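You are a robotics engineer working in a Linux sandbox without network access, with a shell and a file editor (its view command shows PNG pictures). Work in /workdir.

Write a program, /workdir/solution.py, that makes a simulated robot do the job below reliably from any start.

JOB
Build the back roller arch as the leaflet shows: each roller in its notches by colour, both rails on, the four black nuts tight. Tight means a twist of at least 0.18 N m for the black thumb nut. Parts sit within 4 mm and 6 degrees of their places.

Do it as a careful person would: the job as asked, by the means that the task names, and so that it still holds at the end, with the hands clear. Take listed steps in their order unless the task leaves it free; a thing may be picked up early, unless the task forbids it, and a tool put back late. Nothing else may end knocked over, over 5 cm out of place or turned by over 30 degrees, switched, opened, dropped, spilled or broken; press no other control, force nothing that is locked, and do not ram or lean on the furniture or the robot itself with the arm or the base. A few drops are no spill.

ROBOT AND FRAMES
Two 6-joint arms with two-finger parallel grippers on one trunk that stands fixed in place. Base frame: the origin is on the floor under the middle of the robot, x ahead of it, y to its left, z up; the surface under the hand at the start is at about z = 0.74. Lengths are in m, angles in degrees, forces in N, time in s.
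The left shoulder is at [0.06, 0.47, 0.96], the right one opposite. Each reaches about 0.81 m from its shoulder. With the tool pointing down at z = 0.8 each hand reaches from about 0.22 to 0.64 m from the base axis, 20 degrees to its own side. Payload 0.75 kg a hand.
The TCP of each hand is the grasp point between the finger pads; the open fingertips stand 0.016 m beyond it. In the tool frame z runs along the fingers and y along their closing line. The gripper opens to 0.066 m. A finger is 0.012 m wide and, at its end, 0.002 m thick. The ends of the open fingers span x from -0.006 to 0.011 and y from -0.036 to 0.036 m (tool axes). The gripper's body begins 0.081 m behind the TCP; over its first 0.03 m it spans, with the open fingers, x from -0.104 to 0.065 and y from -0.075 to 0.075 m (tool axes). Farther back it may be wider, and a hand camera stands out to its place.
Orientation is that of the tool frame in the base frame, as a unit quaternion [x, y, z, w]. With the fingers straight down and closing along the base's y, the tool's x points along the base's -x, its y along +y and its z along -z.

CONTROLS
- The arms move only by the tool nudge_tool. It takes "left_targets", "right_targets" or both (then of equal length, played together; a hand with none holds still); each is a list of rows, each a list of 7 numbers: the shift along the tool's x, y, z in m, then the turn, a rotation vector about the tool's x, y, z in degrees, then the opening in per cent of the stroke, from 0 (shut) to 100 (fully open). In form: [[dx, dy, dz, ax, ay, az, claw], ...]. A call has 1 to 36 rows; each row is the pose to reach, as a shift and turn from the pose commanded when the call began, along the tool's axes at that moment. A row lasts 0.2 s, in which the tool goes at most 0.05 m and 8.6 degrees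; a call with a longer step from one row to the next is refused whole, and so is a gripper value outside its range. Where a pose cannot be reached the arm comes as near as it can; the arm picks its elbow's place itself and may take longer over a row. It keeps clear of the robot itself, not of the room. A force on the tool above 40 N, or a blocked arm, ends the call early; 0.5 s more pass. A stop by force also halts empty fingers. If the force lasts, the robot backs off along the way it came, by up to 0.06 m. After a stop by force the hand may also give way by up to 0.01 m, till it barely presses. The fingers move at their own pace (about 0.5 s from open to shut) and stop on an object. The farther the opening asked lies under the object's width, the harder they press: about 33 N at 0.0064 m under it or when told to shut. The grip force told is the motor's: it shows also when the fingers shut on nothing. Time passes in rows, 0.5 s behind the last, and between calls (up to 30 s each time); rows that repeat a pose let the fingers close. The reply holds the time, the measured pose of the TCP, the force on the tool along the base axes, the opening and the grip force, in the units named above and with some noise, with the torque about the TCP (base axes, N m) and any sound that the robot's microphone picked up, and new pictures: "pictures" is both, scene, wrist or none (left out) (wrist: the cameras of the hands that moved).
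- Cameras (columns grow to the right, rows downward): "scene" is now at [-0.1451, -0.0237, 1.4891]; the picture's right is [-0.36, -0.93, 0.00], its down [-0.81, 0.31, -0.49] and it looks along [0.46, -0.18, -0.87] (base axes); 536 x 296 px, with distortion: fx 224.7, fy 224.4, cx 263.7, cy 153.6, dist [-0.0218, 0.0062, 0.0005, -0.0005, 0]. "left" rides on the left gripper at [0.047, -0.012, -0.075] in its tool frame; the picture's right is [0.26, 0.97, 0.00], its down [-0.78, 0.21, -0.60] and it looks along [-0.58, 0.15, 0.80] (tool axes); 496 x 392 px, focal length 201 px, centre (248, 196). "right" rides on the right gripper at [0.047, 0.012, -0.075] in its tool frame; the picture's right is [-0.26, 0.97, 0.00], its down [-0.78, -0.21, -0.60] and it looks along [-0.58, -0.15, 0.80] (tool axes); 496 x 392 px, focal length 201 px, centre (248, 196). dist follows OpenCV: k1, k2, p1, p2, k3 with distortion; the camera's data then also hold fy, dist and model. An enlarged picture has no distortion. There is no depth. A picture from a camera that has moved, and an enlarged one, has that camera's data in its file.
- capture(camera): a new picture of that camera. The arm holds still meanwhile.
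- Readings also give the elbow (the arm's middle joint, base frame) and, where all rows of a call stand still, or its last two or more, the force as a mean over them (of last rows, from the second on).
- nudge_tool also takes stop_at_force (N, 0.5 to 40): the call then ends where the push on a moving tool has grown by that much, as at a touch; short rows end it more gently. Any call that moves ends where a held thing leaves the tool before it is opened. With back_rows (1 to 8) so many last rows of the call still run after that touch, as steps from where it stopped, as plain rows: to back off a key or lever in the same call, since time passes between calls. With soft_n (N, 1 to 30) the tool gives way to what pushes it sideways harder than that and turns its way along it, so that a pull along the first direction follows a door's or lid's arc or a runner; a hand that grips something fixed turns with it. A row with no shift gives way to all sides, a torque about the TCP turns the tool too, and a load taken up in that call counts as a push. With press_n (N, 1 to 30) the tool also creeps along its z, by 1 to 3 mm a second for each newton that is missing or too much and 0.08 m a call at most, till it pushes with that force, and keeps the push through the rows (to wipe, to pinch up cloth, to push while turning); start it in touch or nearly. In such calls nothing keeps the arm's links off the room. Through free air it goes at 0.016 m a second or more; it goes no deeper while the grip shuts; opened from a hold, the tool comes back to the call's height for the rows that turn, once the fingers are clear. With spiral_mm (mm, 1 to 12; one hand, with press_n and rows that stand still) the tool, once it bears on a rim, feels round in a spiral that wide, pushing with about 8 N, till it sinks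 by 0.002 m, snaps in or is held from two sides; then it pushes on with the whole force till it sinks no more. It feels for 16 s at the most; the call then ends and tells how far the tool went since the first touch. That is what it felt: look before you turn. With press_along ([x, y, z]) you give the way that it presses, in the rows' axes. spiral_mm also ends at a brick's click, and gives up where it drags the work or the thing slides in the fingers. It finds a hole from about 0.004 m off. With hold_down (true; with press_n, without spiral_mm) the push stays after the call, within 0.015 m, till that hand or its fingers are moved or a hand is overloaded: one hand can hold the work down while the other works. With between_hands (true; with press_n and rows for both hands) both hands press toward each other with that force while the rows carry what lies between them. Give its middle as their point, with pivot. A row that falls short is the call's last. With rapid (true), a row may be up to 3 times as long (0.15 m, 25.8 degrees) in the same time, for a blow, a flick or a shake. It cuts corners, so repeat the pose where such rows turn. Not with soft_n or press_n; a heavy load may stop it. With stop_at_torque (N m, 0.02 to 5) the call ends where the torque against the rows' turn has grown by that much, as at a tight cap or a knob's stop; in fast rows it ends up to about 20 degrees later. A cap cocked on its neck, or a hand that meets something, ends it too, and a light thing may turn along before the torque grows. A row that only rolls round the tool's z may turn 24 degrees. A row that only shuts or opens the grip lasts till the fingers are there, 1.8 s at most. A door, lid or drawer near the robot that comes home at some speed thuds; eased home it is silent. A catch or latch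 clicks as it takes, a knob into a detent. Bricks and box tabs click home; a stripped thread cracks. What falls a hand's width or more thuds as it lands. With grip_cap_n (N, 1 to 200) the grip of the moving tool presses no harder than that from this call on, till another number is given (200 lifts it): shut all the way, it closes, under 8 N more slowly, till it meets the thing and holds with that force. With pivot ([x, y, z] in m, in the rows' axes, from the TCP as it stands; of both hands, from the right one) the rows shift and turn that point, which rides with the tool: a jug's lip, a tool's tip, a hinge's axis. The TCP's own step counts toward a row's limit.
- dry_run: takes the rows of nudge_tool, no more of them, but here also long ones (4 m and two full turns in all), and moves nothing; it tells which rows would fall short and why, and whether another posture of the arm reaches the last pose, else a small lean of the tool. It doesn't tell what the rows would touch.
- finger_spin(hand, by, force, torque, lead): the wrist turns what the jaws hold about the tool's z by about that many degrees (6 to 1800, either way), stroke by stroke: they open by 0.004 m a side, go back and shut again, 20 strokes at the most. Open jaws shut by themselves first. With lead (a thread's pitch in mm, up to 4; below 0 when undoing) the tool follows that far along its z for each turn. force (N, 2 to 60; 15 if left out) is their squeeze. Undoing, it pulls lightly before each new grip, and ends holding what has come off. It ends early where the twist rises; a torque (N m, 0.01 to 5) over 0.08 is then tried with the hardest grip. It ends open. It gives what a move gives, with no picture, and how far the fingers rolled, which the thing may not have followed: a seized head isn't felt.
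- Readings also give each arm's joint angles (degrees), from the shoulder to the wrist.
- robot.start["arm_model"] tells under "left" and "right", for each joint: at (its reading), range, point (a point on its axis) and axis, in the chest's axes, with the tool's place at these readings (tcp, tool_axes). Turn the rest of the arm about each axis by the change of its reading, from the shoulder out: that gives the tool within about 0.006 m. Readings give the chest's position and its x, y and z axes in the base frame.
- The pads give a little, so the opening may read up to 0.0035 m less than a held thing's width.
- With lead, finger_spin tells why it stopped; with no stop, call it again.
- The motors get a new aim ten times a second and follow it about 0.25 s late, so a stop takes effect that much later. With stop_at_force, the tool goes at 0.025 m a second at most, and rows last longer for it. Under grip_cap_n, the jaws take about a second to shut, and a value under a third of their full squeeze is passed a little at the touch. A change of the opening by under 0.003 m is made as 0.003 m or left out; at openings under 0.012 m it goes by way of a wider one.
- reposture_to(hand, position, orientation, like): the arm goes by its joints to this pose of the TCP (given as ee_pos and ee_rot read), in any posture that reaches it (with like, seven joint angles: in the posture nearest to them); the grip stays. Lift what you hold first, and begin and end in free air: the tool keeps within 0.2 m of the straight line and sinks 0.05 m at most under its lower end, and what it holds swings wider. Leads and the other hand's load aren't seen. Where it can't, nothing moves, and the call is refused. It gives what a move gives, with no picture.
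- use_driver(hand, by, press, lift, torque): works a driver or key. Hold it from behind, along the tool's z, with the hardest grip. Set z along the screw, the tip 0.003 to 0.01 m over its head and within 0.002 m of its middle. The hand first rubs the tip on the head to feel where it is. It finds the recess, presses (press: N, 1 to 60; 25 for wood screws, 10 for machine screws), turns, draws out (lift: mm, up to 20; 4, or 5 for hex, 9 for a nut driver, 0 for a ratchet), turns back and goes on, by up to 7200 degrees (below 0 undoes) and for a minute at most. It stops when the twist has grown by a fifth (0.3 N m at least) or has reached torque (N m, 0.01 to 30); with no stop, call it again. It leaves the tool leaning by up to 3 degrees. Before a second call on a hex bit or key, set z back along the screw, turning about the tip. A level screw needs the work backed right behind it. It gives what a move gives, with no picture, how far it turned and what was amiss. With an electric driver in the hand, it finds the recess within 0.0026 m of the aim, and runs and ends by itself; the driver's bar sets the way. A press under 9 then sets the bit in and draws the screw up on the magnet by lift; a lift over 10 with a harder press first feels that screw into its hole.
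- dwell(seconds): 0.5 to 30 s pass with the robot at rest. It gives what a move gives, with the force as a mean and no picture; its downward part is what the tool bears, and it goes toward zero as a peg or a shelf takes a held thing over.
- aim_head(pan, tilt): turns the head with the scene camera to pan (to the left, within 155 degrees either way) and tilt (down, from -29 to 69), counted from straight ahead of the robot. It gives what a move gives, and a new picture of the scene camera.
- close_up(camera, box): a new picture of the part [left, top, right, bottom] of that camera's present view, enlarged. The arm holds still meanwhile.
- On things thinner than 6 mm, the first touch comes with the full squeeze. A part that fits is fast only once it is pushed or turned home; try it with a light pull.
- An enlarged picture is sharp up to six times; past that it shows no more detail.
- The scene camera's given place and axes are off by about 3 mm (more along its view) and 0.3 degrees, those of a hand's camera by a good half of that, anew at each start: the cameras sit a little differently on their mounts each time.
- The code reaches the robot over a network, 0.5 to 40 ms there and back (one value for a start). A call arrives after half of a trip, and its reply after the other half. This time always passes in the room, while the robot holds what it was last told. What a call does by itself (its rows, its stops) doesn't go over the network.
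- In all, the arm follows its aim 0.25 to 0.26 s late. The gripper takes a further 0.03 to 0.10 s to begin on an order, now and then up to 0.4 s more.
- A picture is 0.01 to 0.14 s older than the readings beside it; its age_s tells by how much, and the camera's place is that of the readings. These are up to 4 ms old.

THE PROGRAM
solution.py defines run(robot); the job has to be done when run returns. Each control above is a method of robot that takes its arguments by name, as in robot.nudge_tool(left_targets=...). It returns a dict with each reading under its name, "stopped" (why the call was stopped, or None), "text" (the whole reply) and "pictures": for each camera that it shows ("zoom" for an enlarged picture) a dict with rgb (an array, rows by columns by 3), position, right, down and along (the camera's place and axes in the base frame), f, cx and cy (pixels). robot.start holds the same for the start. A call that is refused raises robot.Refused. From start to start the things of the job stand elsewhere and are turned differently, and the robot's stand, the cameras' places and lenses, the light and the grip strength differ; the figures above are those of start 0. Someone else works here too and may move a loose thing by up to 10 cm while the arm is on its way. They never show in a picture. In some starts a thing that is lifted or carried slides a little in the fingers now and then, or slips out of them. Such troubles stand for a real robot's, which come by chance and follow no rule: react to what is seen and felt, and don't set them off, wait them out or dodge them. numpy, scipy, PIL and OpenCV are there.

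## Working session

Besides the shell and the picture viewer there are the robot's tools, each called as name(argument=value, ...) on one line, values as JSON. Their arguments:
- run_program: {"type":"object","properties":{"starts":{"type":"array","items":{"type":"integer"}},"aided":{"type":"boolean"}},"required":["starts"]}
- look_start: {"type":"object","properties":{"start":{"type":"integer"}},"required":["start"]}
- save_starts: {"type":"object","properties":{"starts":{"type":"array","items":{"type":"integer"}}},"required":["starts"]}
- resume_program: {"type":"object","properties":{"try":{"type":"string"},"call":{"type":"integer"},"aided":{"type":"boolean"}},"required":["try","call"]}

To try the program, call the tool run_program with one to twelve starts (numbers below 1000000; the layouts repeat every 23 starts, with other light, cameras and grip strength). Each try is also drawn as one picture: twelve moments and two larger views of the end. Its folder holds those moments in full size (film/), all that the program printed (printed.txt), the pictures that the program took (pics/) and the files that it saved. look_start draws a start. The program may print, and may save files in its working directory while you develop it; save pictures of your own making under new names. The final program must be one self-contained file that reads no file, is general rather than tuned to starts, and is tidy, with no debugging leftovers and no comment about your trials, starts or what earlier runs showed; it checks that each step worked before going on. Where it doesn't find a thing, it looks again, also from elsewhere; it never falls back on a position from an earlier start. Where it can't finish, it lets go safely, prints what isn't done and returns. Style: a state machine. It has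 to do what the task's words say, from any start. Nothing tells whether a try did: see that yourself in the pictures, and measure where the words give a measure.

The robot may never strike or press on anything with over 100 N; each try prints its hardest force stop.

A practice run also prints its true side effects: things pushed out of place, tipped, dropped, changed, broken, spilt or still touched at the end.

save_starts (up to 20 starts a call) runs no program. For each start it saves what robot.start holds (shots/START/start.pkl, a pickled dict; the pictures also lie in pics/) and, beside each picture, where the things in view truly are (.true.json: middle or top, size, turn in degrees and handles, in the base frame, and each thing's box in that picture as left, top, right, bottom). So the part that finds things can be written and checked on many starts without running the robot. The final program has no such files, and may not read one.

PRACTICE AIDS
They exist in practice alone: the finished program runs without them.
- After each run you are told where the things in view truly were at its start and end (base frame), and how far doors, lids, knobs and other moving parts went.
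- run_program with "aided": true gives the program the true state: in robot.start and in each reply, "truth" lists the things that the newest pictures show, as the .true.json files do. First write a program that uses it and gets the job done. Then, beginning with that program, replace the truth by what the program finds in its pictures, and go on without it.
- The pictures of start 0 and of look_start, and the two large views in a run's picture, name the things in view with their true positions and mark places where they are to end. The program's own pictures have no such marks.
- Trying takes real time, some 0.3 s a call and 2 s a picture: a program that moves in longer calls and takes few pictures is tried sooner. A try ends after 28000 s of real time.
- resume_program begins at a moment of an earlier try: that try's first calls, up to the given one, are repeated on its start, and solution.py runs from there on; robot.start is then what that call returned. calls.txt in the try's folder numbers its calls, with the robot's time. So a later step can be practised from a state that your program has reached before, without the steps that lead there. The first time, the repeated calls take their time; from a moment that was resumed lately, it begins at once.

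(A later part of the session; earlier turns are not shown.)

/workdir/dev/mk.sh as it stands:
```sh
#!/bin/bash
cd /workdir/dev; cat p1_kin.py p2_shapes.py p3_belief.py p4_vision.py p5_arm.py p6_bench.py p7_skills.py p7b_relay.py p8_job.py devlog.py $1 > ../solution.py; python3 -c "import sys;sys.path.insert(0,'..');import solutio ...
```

```bash
cd /workdir/dev; ./mk.sh; ls -la; wc -l p*.py devlog.py; ls /workdir/runs | tail -30
```

```text
total 98004
drwxr-xr-x 3 agent agent     4096 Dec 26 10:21 .
drwxr-xr-x 8 agent agent     4096 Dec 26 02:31 ..
-rw-r--r-- 1 agent agent     1683 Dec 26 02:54 an3.py
-rw-r--r-- 1 agent agent     1075 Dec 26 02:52 an4.py
-rw-r--r-- 1 agent agent      342 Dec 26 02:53 an5.py
-rw-r--r-- 1 agent agent      920 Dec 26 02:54 an6.py
-rw-r--r-- 1 agent agent      965 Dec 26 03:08 an7.py
-rw-r--r-- 1 agent agent      724 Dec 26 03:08 an8.py
-rw-r--r-- 1 agent agent      698 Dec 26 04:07 an9.py
-rw-r--r-- 1 agent agent     3152 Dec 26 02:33 base0.py
-rw-r--r-- 1 agent agent     1941 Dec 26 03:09 col.py
-rw-r--r-- 1 agent agent     1182 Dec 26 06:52 col2.py
-rw-r--r-- 1 agent agent  4417365 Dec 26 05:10 ctl.pkl
-rw-r--r-- 1 agent agent     2137 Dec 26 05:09 ctl.py
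-rw-r--r-- 1 agent agent 10809188 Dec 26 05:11 ctl2.pkl
-rw-r--r-- 1 agent agent   489394 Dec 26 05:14 ctl3.pkl
-rwxr-xr-x 1 agent agent      181 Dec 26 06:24 d.sh
-rw-r--r-- 1 agent agent     6739 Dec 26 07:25 devlog.py
-rw-r--r-- 1 agent agent      772 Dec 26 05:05 drops.py
-rw-r--r-- 1 agent agent      995 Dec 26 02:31 e1.py
-rw-r--r-- 1 agent agent     6264 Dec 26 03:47 e10.py
-rw-r--r-- 1 agent agent     1830 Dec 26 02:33 e2.py
-rw-r--r-- 1 agent agent      933 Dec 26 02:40 e3.py
-rw-r--r-- 1 agent agent     1704 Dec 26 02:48 e4.py
-rw-r--r-- 1 agent agent     1720 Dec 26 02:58 e5.py
-rw-r--r-- 1 agent agent     1619 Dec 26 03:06 e6.py
-rw-r--r-- 1 agent agent     4175 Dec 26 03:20 e7.py
-rw-r--r-- 1 agent agent     4336 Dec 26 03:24 e8.py
-rw-r--r-- 1 agent agent     5435 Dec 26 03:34 e9.py
-rw-r--r-- 1 agent agent     2503 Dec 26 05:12 e_ctl.py
-rw-r--r-- 1 agent agent      722 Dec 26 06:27 e_peek.py
-rw-r--r-- 1 agent agent      112 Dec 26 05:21 e_rol.py
-rw-r--r-- 1 agent agent      349 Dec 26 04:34 ed.py
-rw-r--r-- 1 agent agent     5623 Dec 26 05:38 edit1.py
-rw-r--r-- 1 agent agent     9435 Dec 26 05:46 edit2.py
-rw-r--r-- 1 agent agent     2544 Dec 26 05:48 edit3.py
-rw-r--r-- 1 agent agent     9730 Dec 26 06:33 edit4.py
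-rw-r--r-- 1 agent agent    18519 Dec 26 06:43 edit5.py
-rw-r--r-- 1 agent agent     3560 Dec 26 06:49 edit6.py
-rw-r--r-- 1 agent agent     1807 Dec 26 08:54 edit7.py
-rw-r--r-- 1 agent agent     3869 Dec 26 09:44 edit8.py
-rw-r--r-- 1 agent agent      546 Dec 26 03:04 fing.py
-rw-r--r-- 1 agent agent      909 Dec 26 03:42 fing2.py
-rw-r--r-- 1 agent agent 84014604 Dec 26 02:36 fit1.pkl
-rw-r--r-- 1 agent agent      745 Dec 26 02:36 fit1.py
-rw-r--r-- 1 agent agent     1895 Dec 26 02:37 fit2.py
-rw-r--r-- 1 agent agent     5395 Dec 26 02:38 fit3.py
-rw-r--r-- 1 agent agent     9377 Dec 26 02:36 geo0.py
-rw-r--r-- 1 agent agent     1078 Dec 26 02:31 kin_test.py
-rw-r--r-- 1 agent agent     2508 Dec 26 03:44 lg.py
-rwxr-xr-x 1 agent agent      235 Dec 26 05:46 mk.sh
-rw-r--r-- 1 agent agent     3787 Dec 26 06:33 mock.py
-rw-r--r-- 1 agent agent     2880 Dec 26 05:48 offplan.py
drwxr-xr-x 7 agent agent     4096 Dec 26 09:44 old
-rw-r--r-- 1 agent agent     5988 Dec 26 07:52 p1_kin.py
-rw-r--r-- 1 agent agent    12358 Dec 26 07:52 p2_shapes.py
-rw-r--r-- 1 agent agent     3424 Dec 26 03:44 p3_belief.py
-rw-r--r-- 1 agent agent    14813 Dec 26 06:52 p4_vision.py
-rw-r--r-- 1 agent agent    10257 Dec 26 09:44 p5_arm.py
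-rw-r--r-- 1 agent agent    16255 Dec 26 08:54 p6_bench.py
-rw-r--r-- 1 agent agent    29429 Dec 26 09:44 p7_skills.py
-rw-r--r-- 1 agent agent     3513 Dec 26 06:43 p7b_relay.py
-rw-r--r-- 1 agent agent     4563 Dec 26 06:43 p8_job.py
-rw-r--r-- 1 agent agent      544 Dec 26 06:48 prof.py
-rw-r--r-- 1 agent agent      441 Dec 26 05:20 q.py
-rw-r--r-- 1 agent agent      543 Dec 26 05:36 q1.py
-rw-r--r-- 1 agent agent      487 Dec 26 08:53 q10.py
-rw-r--r-- 1 agent agent     1117 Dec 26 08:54 q11.py
-rw-r--r-- 1 agent agent      833 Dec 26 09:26 q12.py
-rw-r--r-- 1 agent agent      910 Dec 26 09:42 q13.py
-rw-r--r-- 1 agent agent     1481 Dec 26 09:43 q14.py
-rw-r--r-- 1 agent agent     1125 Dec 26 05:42 q2.py
-rw-r--r-- 1 agent agent      715 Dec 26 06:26 q3.py
-rw-r--r-- 1 agent agent      981 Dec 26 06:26 q4.py
-rw-r--r-- 1 agent agent      473 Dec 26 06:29 q5.py
-rw-r--r-- 1 agent agent      875 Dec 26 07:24 q6.py
-rw-r--r-- 1 agent agent      523 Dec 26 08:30 q7.py
-rw-r--r-- 1 agent agent      796 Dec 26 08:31 q8.py
-rw-r--r-- 1 agent agent      640 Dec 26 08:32 q9.py
-rw-r--r-- 1 agent agent     1226 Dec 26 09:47 res.py
-rw-r--r-- 1 agent agent     1297 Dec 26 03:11 t1.py
-rw-r--r-- 1 agent agent     2610 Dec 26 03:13 t2.py
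-rw-r--r-- 1 agent agent     2523 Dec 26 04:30 t3.py
-rw-r--r-- 1 agent agent      385 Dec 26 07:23 t4.py
-rw-r--r-- 1 agent agent      896 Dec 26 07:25 t5.py
-rw-r--r-- 1 agent agent      357 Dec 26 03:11 vt.py
-rw-r--r-- 1 agent agent     1376 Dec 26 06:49 vt2.py
-rw-r--r-- 1 agent agent      626 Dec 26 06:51 vt3.py
-rw-r--r-- 1 agent agent     1271 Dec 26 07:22 vt4.py
-rw-r--r-- 1 agent agent      879 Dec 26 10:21 x_drop.py
-rw-r--r-- 1 agent agent    98987 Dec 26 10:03 x_res.py
-rw-r--r-- 1 agent agent      765 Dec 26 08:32 x_t.py
-rw-r--r-- 1 agent agent     2394 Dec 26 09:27 x_t2.py
   194 p1_kin.py
   240 p2_shapes.py
    91 p3_belief.py
   269 p4_vision.py
   207 p5_arm.py
   322 p6_bench.py
   608 p7_skills.py
    73 p7b_relay.py
   119 p8_job.py
    10 prof.py
   113 devlog.py
  2246 total
024_start59
024_start61
024_start62
024_start64
024_start68
025_start59
026_start46
026_start47
026_start51
026_start52
026_start53
026_start55
026_start60
026_start63
026_start65
026_start66
026_start67
026_start84
027_start51
028_start52
029_start52
030_start67
031_start70
031_start71
031_start73
031_start74
031_start76
031_start77
031_start79
031_start80
```

```bash
cd /workdir/dev; cat p1_kin.py p2_shapes.py p3_belief.py
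```

```text
"""Builds the back roller arch: six rollers by colour, two keeper rails, four thumb nuts.

Poses are 4x4 matrices in the base frame; lengths are in m and angles in rad.
"""
import functools
import itertools
from collections import Counter, namedtuple

import cv2
import numpy as np
from scipy.optimize import linear_sum_assignment
from scipy.spatial import ConvexHull
from scipy.spatial.transform import Rotation

DEG = np.pi / 180
MM = 1e-3
SIDES = {"left": 1.0, "right": -1.0}
TABLE_Z = 0.74
RANDOM = np.random.default_rng(0)


class Trouble(Exception):
    """A step did not work out."""


class Stopped(Trouble):
    """A move ended early."""


def cheapest(options, what):
    """The option whose first item, its cost, is the least."""
    best = min(options, key=lambda option: option[0], default=[np.inf])
    if not np.isfinite(best[0]):
        raise Trouble(f"no way to reach the {what}")
    return best


# ---------------------------------------------------------------- poses

def rot(vector):
    return cv2.Rodrigues(np.asarray(vector, float))[0]


def rotvec(matrix):
    return Rotation.from_matrix(matrix).as_rotvec()


def pose(position=(0, 0, 0), turn=(0, 0, 0)):
    """A pose from a position and a rotation vector or matrix."""
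    out = np.eye(4)
    out[:3, 3] = position
    out[:3, :3] = turn if np.ndim(turn) == 2 else rot(turn)
    return out


HALF_TURN = pose(turn=(0, 0, np.pi))


def flat(x, y, yaw, z=TABLE_Z):
    return pose((x, y, z), (0, 0, yaw))


def inv(t):
    return pose(-t[:3, :3].T @ t[:3, 3], t[:3, :3].T)


def apply(t, points):
    return np.asarray(points) @ t[:3, :3].T + t[:3, 3]


def shifted(t, shift):
    """The pose moved along the base axes."""
    return pose(shift) @ t


def raised(t, height):
    return shifted(t, (0, 0, height))


def backed(tool, way):
    return tool @ pose((0, 0, -way))


def turned(t, point, angle):
    """The pose turned about the upright through a point."""
    return pose(point, (0, 0, angle)) @ pose(np.negative(point)) @ t


def twist(t):
    """Shift and rotation vector of a pose, as six numbers."""
    return np.r_[t[:3, 3], rotvec(t[:3, :3])]


def untwist(six):
    return pose(six[:3], six[3:])


def adjoint(t):
    """Takes a small twist in the pose's own axes to the same twist in the base frame."""
    r = t[:3, :3]
    return np.block([[r, np.cross(t[:3, 3], r.T).T], [np.zeros((3, 3)), r]])


def blend(a, b, share):
    return a @ untwist(twist(inv(a) @ b) * share)


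def yaw_of(t):
    return np.arctan2(t[1, 0], t[0, 0])


def wrap(angle, period=2 * np.pi):
    return (angle + period / 2) % period - period / 2


def unit(v):
    v = np.asarray(v, float)
    return v / (np.linalg.norm(v, axis=-1, keepdims=True) + 1e-12)


def tilt_of(t):
    return np.arccos(np.clip(t[2, 2], -1, 1))


def apart(a, b):
    return np.linalg.norm(a[:3, 3] - b[:3, 3])


# ---------------------------------------------------------------- kinematics

ELBOW = np.array([0.05955, 0.0, 0.3])
UPPER_ARM, FOREARM, HAND = np.linalg.norm(ELBOW), 0.3, 0.1998
ELBOW_SET = np.arctan2(ELBOW[0], ELBOW[2])
JOINT_LOW = np.array([-170, -100, 24, -110, 12, -170]) * DEG
JOINT_HIGH = np.array([170, 68.5, 165, 110, 118, 170]) * DEG
JOINT_SLACK = np.array([4, 1, 6, 25, 7, 4]) * DEG  # how far a move may pass the limits that plans keep to
DOWN = np.diag([-1.0, 1.0, -1.0])


def shoulder(side):
    return np.array([0.06, 0.47 * SIDES[side], 0.96])


def chain(side, q):
    """The tool's pose and the six joints' axes and places at joint angles q."""
    s = -SIDES[side]
    swung = rot((0, 0, s * q[0]))
    upper = swung @ rot((0, q[1], 0))
    fore = upper @ rot((0, q[2], 0))
    rolled = fore @ rot((0, 0, s * q[3]))
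    hand = rolled @ rot((0, q[4], 0)) @ rot((0, 0, s * q[5]))
    elbow = shoulder(side) + upper @ ELBOW
    wrist = elbow + FOREARM * fore[:, 2]
    axes = np.array([s * swung[:, 2], swung[:, 1], swung[:, 1], s * fore[:, 2], rolled[:, 1], s * hand[:, 2]])
    places = np.array([shoulder(side), shoulder(side), elbow, wrist, wrist, wrist])
    return pose(wrist + HAND * hand[:, 2], hand), axes, places


def forward(side, q):
    return chain(side, q)[0]


def inverse(side, tool):
    """Joint angles (elbow up) for a tool pose, or for the nearest one if the arm is too short."""
    s = -SIDES[side]
    x, y, z = tool[:3, 3] - HAND * tool[:3, 2] - shoulder(side)
    cosine = (x * x + y * y + z * z - UPPER_ARM ** 2 - FOREARM ** 2) / (2 * UPPER_ARM * FOREARM)
    cosine = np.clip(cosine, -1, np.cos(10 * DEG))
    bend, turn = np.arccos(cosine), np.arctan2(y, x)
    lean = np.arctan2(np.hypot(x, y), z) - np.arctan2(FOREARM * np.sin(bend), UPPER_ARM + FOREARM * cosine)
    m = (rot((0, 0, turn)) @ rot((0, lean + bend, 0))).T @ tool[:3, :3]
    return np.array([s * turn, lean - ELBOW_SET, bend + ELBOW_SET, s * np.arctan2(m[1, 2], m[0, 2]),
                     np.arccos(np.clip(m[2, 2], -1, 1)), s * np.arctan2(m[2, 1], -m[2, 0])])


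def levers(side, q):
    """For each joint, the levers of weights at the elbow, the wrist and the TCP."""
    tool, axes, places = chain(side, q)
    arms = np.array([places[2], places[3], tool[:3, 3]])[None] - places[:, None]
    out = (np.cross(arms, (0, 0, -1.0)) * axes[:, None]).sum(-1)
    out[3:, 0] = 0
    return out


def read_joints(side, reply):
    """The joint angles, made finer than their readings with the places of the elbow and the TCP."""
    q = np.delete(reply[side + "_joint angles"], 2) * DEG
    tool, axes, places = chain(side, q)
    told = Rotation.from_quat(reply[side + "_ee_rot"]).as_matrix()
    at_elbow = np.cross(axes, places[2] - places).T * [1, 1, 0, 0, 0, 0]
    slopes = np.vstack([np.cross(axes, tool[:3, 3] - places).T * 6, at_elbow * 6, axes.T * 0.7, np.eye(6)])
    misses = np.r_[(reply[side + "_ee_pos"] - tool[:3, 3]) * 6, (reply[side + "_elbow"] - places[2]) * 6,
                   rotvec(told @ tool[:3, :3].T) * 0.7, np.zeros(6)]
    return q + np.linalg.lstsq(slopes, misses, rcond=None)[0]
# ---------------------------------------------------------------- shapes of the parts (drawn in mm)

def line(a, b, count):
    """Points along an edge, each followed by its tangent."""
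    a, b = np.array(a, float), np.array(b, float)
    share = ((np.arange(count) + 0.5) / count * 0.8 + 0.1)[:, None]
    return np.hstack([a + share * (b - a), np.tile(unit(b - a), (count, 1))])


def ring(centre, axis, radius, count):
    first = unit(np.cross(axis, (0.6, 0.64, 0.48)))
    second = np.cross(unit(axis), first)
    angle = np.arange(count)[:, None] * 2 * np.pi / count
    return np.hstack([centre + radius * (np.cos(angle) * first + np.sin(angle) * second),
                      np.cos(angle) * second - np.sin(angle) * first])


def flanks(a, b, radius, eye, count):
    """The outline of a rod as seen from the eye."""
    a, b = np.array(a, float), np.array(b, float)
    along = unit(b - a)
    out = eye - a - along * ((eye - a) @ along)
    near = min(radius / (np.linalg.norm(out) + 1e-9), 0.99)
    sides = [radius * (near * unit(out) + k * np.sqrt(1 - near ** 2) * np.cross(along, unit(out))) for k in (1, -1)]
    return np.vstack([line(a + side, b + side, count) for side in sides])


def horizon(centre, radius, eye, count):
    """The outline of a ball as seen from the eye."""
    out = eye - centre
    near = min(radius / np.linalg.norm(out), 0.99)
    return ring(centre + radius * near * unit(out), out, radius * np.sqrt(1 - near ** 2), count)


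def fourfold(edges):
    return np.vstack([np.vstack(edges) * [u, v, 1, u, v, 1] for u in (1, -1) for v in (1, -1)])


def solid(points):
    """The convex body round these points, in m."""
    return ConvexHull(np.array(points, float) * MM)


def box(xs, ys, zs):
    return solid(list(itertools.product(xs, ys, zs)))


def rod(a, b, radius):
    return solid(np.vstack([ring(end, np.subtract(b, a), radius, 10)[:, :3] for end in (a, b)]))


def arc(u):
    """How far the arch stands above its flat ends."""
    rise, half = 41.5, 148.4
    radius = (half ** 2 + rise ** 2) / (2 * rise)
    return np.maximum(0, rise - radius + np.sqrt(radius ** 2 - np.square(u)))


def arc_edge(start, end, v, base, count):
    edge = line((start, v, 0), (end, v, 0), count)
    edge[:, 2] = base + arc(edge[:, 0])
    edge[:, 5] = arc(edge[:, 0] + 0.5) - arc(edge[:, 0] - 0.5)
    return edge


class Shape:
    """Edges to fit, convex solids that hide things, and spots that show the part's colour."""
    REST_Z, WEIGHT, AXIS = TABLE_Z, 0.0, 0
    TUMBLES = [(0, 0, 0, 0)]  # ways to lie after a fall: roll, pitch and their deviations, in degrees

    def __init__(self, solids, spots=()):
        faces = [np.unique(np.round(body.equations, 6), axis=0) for body in solids]
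        self.faces, self.firsts = np.vstack(faces), np.cumsum([0] + [len(some) for some in faces[:-1]])
        self.hulls = [body.points[body.vertices] for body in solids]
        self.corners, self.spots = np.vstack(self.hulls), np.array(spots) * MM

    def skin(self):
        """Points of the coloured solids, each with a direction in which it stands out farthest."""
        hulls = [hull for hull in self.hulls if np.ptp(hull, axis=0).min() > 8 * MM]
        ways = unit(RANDOM.normal(size=(len(hulls), 200, 3)))
        points = np.vstack([hull[(some @ hull.T).argmax(1)] for hull, some in zip(hulls, ways)])
        ways = ways.reshape(-1, 3)
        free = np.flatnonzero(self.depths(points + 5 * MM * ways) < -3 * MM)
        some = RANDOM.permutation(free)[:160]
        return points[some], ways[some]

    def hides(self, eye, points, grown):
        """Which of the points (own axes) lie behind or within the solids, grown by so much."""
        at_eye = self.faces @ np.r_[eye, 1] - grown
        change = (points - eye) @ self.faces[:, :3].T
        crossing = -at_eye / np.where(np.abs(change) < 1e-12, 1e-12, change)
        enters = np.maximum.reduceat(np.where(change < -1e-12, crossing, 0), self.firsts, axis=1)
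        leaves = np.minimum.reduceat(np.where(change < -1e-12, 1, crossing), self.firsts, axis=1)
        return (np.maximum(enters, 0) < np.minimum(leaves, 1)).any(1)

    def depths(self, points):
        """How deep the points (own axes) lie within the solids; below zero outside, down to -0.02."""
        near = ((points > self.corners.min(0) - 0.02) & (points < self.corners.max(0) + 0.02)).all(1)
        out = np.full(len(points), -0.02)
        heights = points[near] @ self.faces[:, :3].T + self.faces[:, 3]
        out[near] = np.maximum(-np.maximum.reduceat(heights, self.firsts, axis=1).min(1), -0.02)
        return out

    def differs(self, a, b):
        """Whether two poses are told apart, given that the part looks the same after a half turn about its z."""
        alike = np.abs(np.diag(inv(a) @ b))[self.AXIS] > 0.9 and a[:3, 2] @ b[:3, 2] > 0.7
        return apart(a, b) > 0.015 or not alike


class Frame(Shape):
    """x runs along the arch, y across it; the origin is on the table."""
    LENGTH, OUTER, INNER, FOOT, FLAT, BAR, BAR_TOP = 180.0, 64.0, 48.2, 2.8, 20.2, 150.0, 17.0
    NOTCHES, NOTCH_HALF = ((24.0, 49.7), (72.0, 41.1), (120.0, 23.7)), 4.8
    STUD, STUD_RADIUS, STUD_TOP = (165.1, 56.0), 2.9, 41.1

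    def __init__(self):
        half, sides = self.NOTCH_HALF, (self.INNER, self.OUTER)
        cuts = [u + k * half for u, _ in self.NOTCHES for k in (-1, 1)]
        teeth = list(zip([0] + cuts[1::2], cuts[::2] + [148.4])) + [(148.4, self.LENGTH)]
        edges = [arc_edge(a, b, v, self.FLAT, int((b - a) / 6) + 1) for v in sides for a, b in teeth]
        for (u, floor), k in itertools.product(self.NOTCHES, (-half, half)):
            lip = self.FLAT + arc(u + k)
            edges += [line((u + k, v, floor), (u + k, v, lip - 1), 2) for v in sides]
            edges += [line((u + k, self.INNER, lip), (u + k, self.OUTER, lip), 3)]
        edges += [line((u - half, v, floor), (u + half, v, floor), 2) for u, floor in self.NOTCHES for v in sides]
        end = self.LENGTH
        edges += [line((0, self.OUTER, self.FOOT), (end, self.OUTER, self.FOOT), 16),
                  line((0, self.INNER, self.FOOT), (self.BAR, self.INNER, self.FOOT), 12),
                  line((end, self.INNER, self.FLAT), (end, self.OUTER, self.FLAT), 4),
                  line((end, self.OUTER, self.FOOT), (end, self.OUTER, self.FLAT), 4)]
        edges += [line((u, 0, z), (u, self.INNER, z), 7) for u in (self.BAR, end) for z in (self.FOOT, self.BAR_TOP)]
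        edges += [ring((*self.STUD, self.STUD_TOP), (0, 0, 1), self.STUD_RADIUS, 10)]
        self.fixed = fourfold(edges)
        self.studs = [(u * self.STUD[0], v * self.STUD[1]) for u in (1, -1) for v in (1, -1)]
        solids = [rod((*stud, self.FLAT), (*stud, self.STUD_TOP - 0.5), 2.3) for stud in self.studs]
        for k in (1, -1):
            solids += [box((k * self.BAR, k * end), (-self.INNER, self.INNER), (self.FOOT, self.BAR_TOP))]
            for wall in np.outer((1, -1), sides):
                solids += [solid([(k * u, v, z) for u in (a - 1e-3, (a + b) / 2, b) for v in wall
                                  for z in (self.FOOT, self.FLAT + arc(u))]) for a, b in teeth]
                solids += [box((k * (u - half), k * (u + half)), wall, (self.FOOT, floor))
                           for u, floor in self.NOTCHES]
        stations = (-170, -140, -96, -48, 0, 48, 96, 140, 170)
        spots = [(u, v, z) for u in stations for v in (-56, 56) for z in (9, 15 + arc(u))]
        spots += [(u, v, 10) for u in (-165, 165) for v in (-30, 0, 30)]
        super().__init__(solids, spots)

    def edges(self, eye):
        return np.vstack([self.fixed] + [flanks((*stud, self.FLAT), (*stud, self.STUD_TOP - 1), self.STUD_RADIUS, eye, 6)
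                                         for stud in self.studs])


class Roller(Shape):
    """y runs along the axle; the origin is in the waist."""
    BALL, BALL_AT, WAIST, AXLE, END = 21.8, 26.0, 10.0, 3.9, 62.0
    REST_Z, WEIGHT, AXIS = TABLE_Z + 0.026, 0.4, 1
    TUMBLES = [(0, 0, 5, 0), (0, 0, 35, 0)]

    def __init__(self):
        slices = np.linspace(-1.25, 1.25, 6)
        ball = np.vstack([ring((0, self.BALL * np.sin(a), 0), (0, 1, 0), self.BALL * np.cos(a), 12)[:, :3]
                          for a in slices])
        solids = [solid(ball + (0, k * self.BALL_AT, 0)) for k in (1, -1)]
        solids += [rod((0, -10, 0), (0, 10, 0), self.WAIST), rod((0, -61, 0), (0, 61, 0), 3.3)]
        spots = [(x, y, 0) for x in (-12, 0, 12) for y in (-36, -26, -16, 16, 26, 36)] + [(0, 0, 3)] * 4
        super().__init__(solids, spots)

    def edges(self, eye):
        edges = [flanks((0, -6, 0), (0, 6, 0), self.WAIST, eye, 4)]
        for k in (1, -1):
            edges += [horizon(np.array([0, k * self.BALL_AT, 0]), self.BALL, eye, 40),
                      flanks((0, k * 47, 0), (0, k * (self.END - 1), 0), self.AXLE, eye, 6),
                      ring((0, k * self.END, 0), (0, 1, 0), 0.85 * self.AXLE, 8)]
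        return np.vstack(edges)


class Rail(Shape):
    """x runs along the rail; the origin is in the plane of the flat ends' undersides."""
    LENGTH, HALF, THICK, HOLE, HOLE_RADIUS = 180.0, 8.0, 8.6, 165.1, 3.7
    WEIGHT = 0.3
    TUMBLES = [(0, 0, 0, 0), (90, 0, 0, 0), (0, 0, 8, 6), (90, 0, 45, 6)]

    def __init__(self):
        end, half = self.LENGTH, self.HALF
        edges = [arc_edge(-18, end + 18, half, z, 36) for z in (0, self.THICK)]
        edges += [line((end, 0, z), (end, half, z), 3) for z in (0, self.THICK)]
        edges += [line((end, half, 0), (end, half, self.THICK), 3)]
        holes = [ring((k * self.HOLE, 0, z), (0, 0, 1), self.HOLE_RADIUS, 16) for k in (1, -1) for z in (0, self.THICK)]
        self.fixed = np.vstack([fourfold(edges)] + holes)
        joints = np.r_[-end, np.linspace(-148.4, 148.4, 13), end]
        solids = [solid([(u, v, arc(u) + z) for u in ends for v in (-half, half) for z in (0.3, self.THICK)])
                  for ends in zip(joints, joints[1:])]
        super().__init__(solids, [(u, v, 5 + arc(u)) for u in np.linspace(-172, 172, 19) for v in (-3, 3)])

    def edges(self, eye):
        return self.fixed


class Nut(Shape):
    """A knob on a boss; the origin is in the middle of the underside."""
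    RADIUS, TOP, KNOB, BOSS, BORE = 12.5, 14.0, 5.0, 8.0, 3.1
    AXIS, TUMBLES = 2, [(0, 0, 0, 0), (180, 0, 0, 0), (90, 0, 5, 0), (90, 0, 60, 0)]

    def __init__(self):
        solids = [rod((0, 0, self.KNOB), (0, 0, self.TOP), self.RADIUS), rod((0, 0, 0), (0, 0, self.KNOB), self.BOSS)]
        super().__init__(solids, np.vstack([ring((0, 0, 9), (0, 0, 1), radius, 8)[:, :3] for radius in (4, 10)]))

    def edges(self, eye):
        rings = [(self.TOP, self.RADIUS, 36), (self.KNOB, self.RADIUS, 36), (self.TOP, self.BORE, 20)]
        sides = [flanks((0, 0, self.KNOB), (0, 0, self.TOP), self.RADIUS, eye, 5)]
        if unit(eye)[2] < 0.35:
            rings += [(0, self.BOSS, 24), (self.KNOB, self.BOSS, 24), (0, self.BORE, 20)]
            sides += [flanks((0, 0, 0), (0, 0, self.KNOB), self.BOSS, eye, 3)]
        return np.vstack([ring((0, 0, z), (0, 0, 1), radius, count) for z, radius, count in rings] + sides)


class Hand(Shape):
    """The fingers at some opening, in the tool's axes; with the gripper's body and wrist for other cameras."""

    def __init__(self, gap, whole=False):
        tip = np.array([(x, y + gap / MM / 2, 17) for x in (-2, 5, 12) for y in (0, 3)])
        root = np.array([(x, y + gap / MM / 2, -62) for x in (-11, 10, 30) for y in (0, 36)])
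        sides = np.array([(1, 1, 1), (1, -1, 1)])
        self.probes = np.vstack([np.vstack(np.linspace(tip, root, 20)) * side for side in sides]) * MM
        solids = [solid(np.vstack([tip, root]) * side) for side in sides]
        if whole:
            solids += [box((-105, 75), (-78, 78), (-150, -60)), box((-60, 60), (-60, 60), (-260, -150))]
        super().__init__(solids)


def grid(*axes):
    return np.array(list(itertools.product(*axes)))


FRAME, ROLLER, RAIL, NUT = Frame(), Roller(), Rail(), Nut()
fingers = functools.lru_cache(Hand)
GRIPPER_BODY = np.vstack([grid(np.linspace(-104, 65, 12), np.linspace(-75, 75, 11), [-81]),
                          grid((-104, 77), (-75, -25, 25, 75), (-111, -150)),
                          grid([63], (-33, 0, 33), [-62]), grid([77], (-33, 0, 33), [-81])]) * MM
# ---------------------------------------------------------------- what is known of the poses

def spread(shift, turn, about=np.eye(4)):
    """The covariance of a pose, from deviations in mm and degrees (one value or three) in the axes of about."""
    root = adjoint(about) * np.r_[np.broadcast_to(shift, 3) * MM, np.broadcast_to(turn, 3) * DEG]
    return root @ root.T


class Belief:
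    """One Kalman filter over the errors of the arms and cameras and the poses of the parts."""

    def __init__(self):
        self.cov = np.zeros((0, 0))
        self.members = []

    def add(self, member, doubt):
        first = len(self.cov)
        self.cov = np.pad(self.cov, (0, len(doubt)))
        self.cov[first:, first:] = doubt
        self.members.append(member)
        return slice(first, len(self.cov))

    def snapshot(self):
        return self.cov.copy(), [member.mean.copy() for member in self.members]

    def restore(self, snapshot):
        self.cov = snapshot[0].copy()
        for member, mean in zip(self.members, snapshot[1]):
            member.mean = mean.copy()

    def fade(self, slot, kept, doubt):
        """Keeps a share of what is known of a slot and adds fresh doubt."""
        self.cov[slot] *= kept
        self.cov[:, slot] *= kept
        self.cov[slot, slot] += doubt

    def relative(self, a, b):
        """The pose of b as seen from a, and how it hangs on the state."""
        (pose_a, slopes_a), (pose_b, slopes_b) = a.state(), b.state()
        return inv(pose_a) @ pose_b, adjoint(inv(pose_b)) @ (slopes_b - slopes_a)

    def expect(self, a, b):
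        mean, slopes = self.relative(a, b)
        return mean, slopes @ self.cov @ slopes.T

    def learn(self, a, b, mean, cov):
        """Takes in a better estimate of the pose of b as seen from a."""
        _, slopes = self.relative(a, b)
        before = slopes @ self.cov @ slopes.T
        gain = np.linalg.solve(before, slopes @ self.cov).T
        self.cov -= gain @ (before - cov) @ gain.T
        self.cov = (self.cov + self.cov.T) / 2
        for _ in range(3):
            step = gain @ twist(inv(self.relative(a, b)[0]) @ mean)
            for member in self.members:
                member.correct(step[member.slot])


class Body:
    """A pose in doubt that rides on a parent (None for the room)."""

    def __init__(self, belief, doubt, mean=np.eye(4), parent=None):
        self.belief, self.mean, self.parent = belief, mean, parent
        self.slot = belief.add(self, doubt)

    @property
    def pose(self):
        return self.parent.pose @ self.mean if self.parent else self.mean

    def state(self):
        base, slopes = self.parent.state() if self.parent else (np.eye(4), np.zeros((6, len(self.belief.cov))))
        slopes[:, self.slot] = adjoint(base @ self.mean)
        return base @ self.mean, slopes

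    def correct(self, step):
        self.mean = self.mean @ untwist(step)

    def put(self, place, doubt, parent=None):
        """Forgets what was known and takes this pose in the base frame instead."""
        self.parent, self.mean = parent, inv(parent.pose) @ place if parent else place
        self.belief.fade(self.slot, 0, doubt)

    def loosen(self, doubt):
        self.belief.fade(self.slot, 1, doubt)


def camera_pose(picture):
    axes = Rotation.from_matrix(np.c_[picture["right"], picture["down"], picture["along"]])
    return pose(picture["position"], axes.as_matrix())
```

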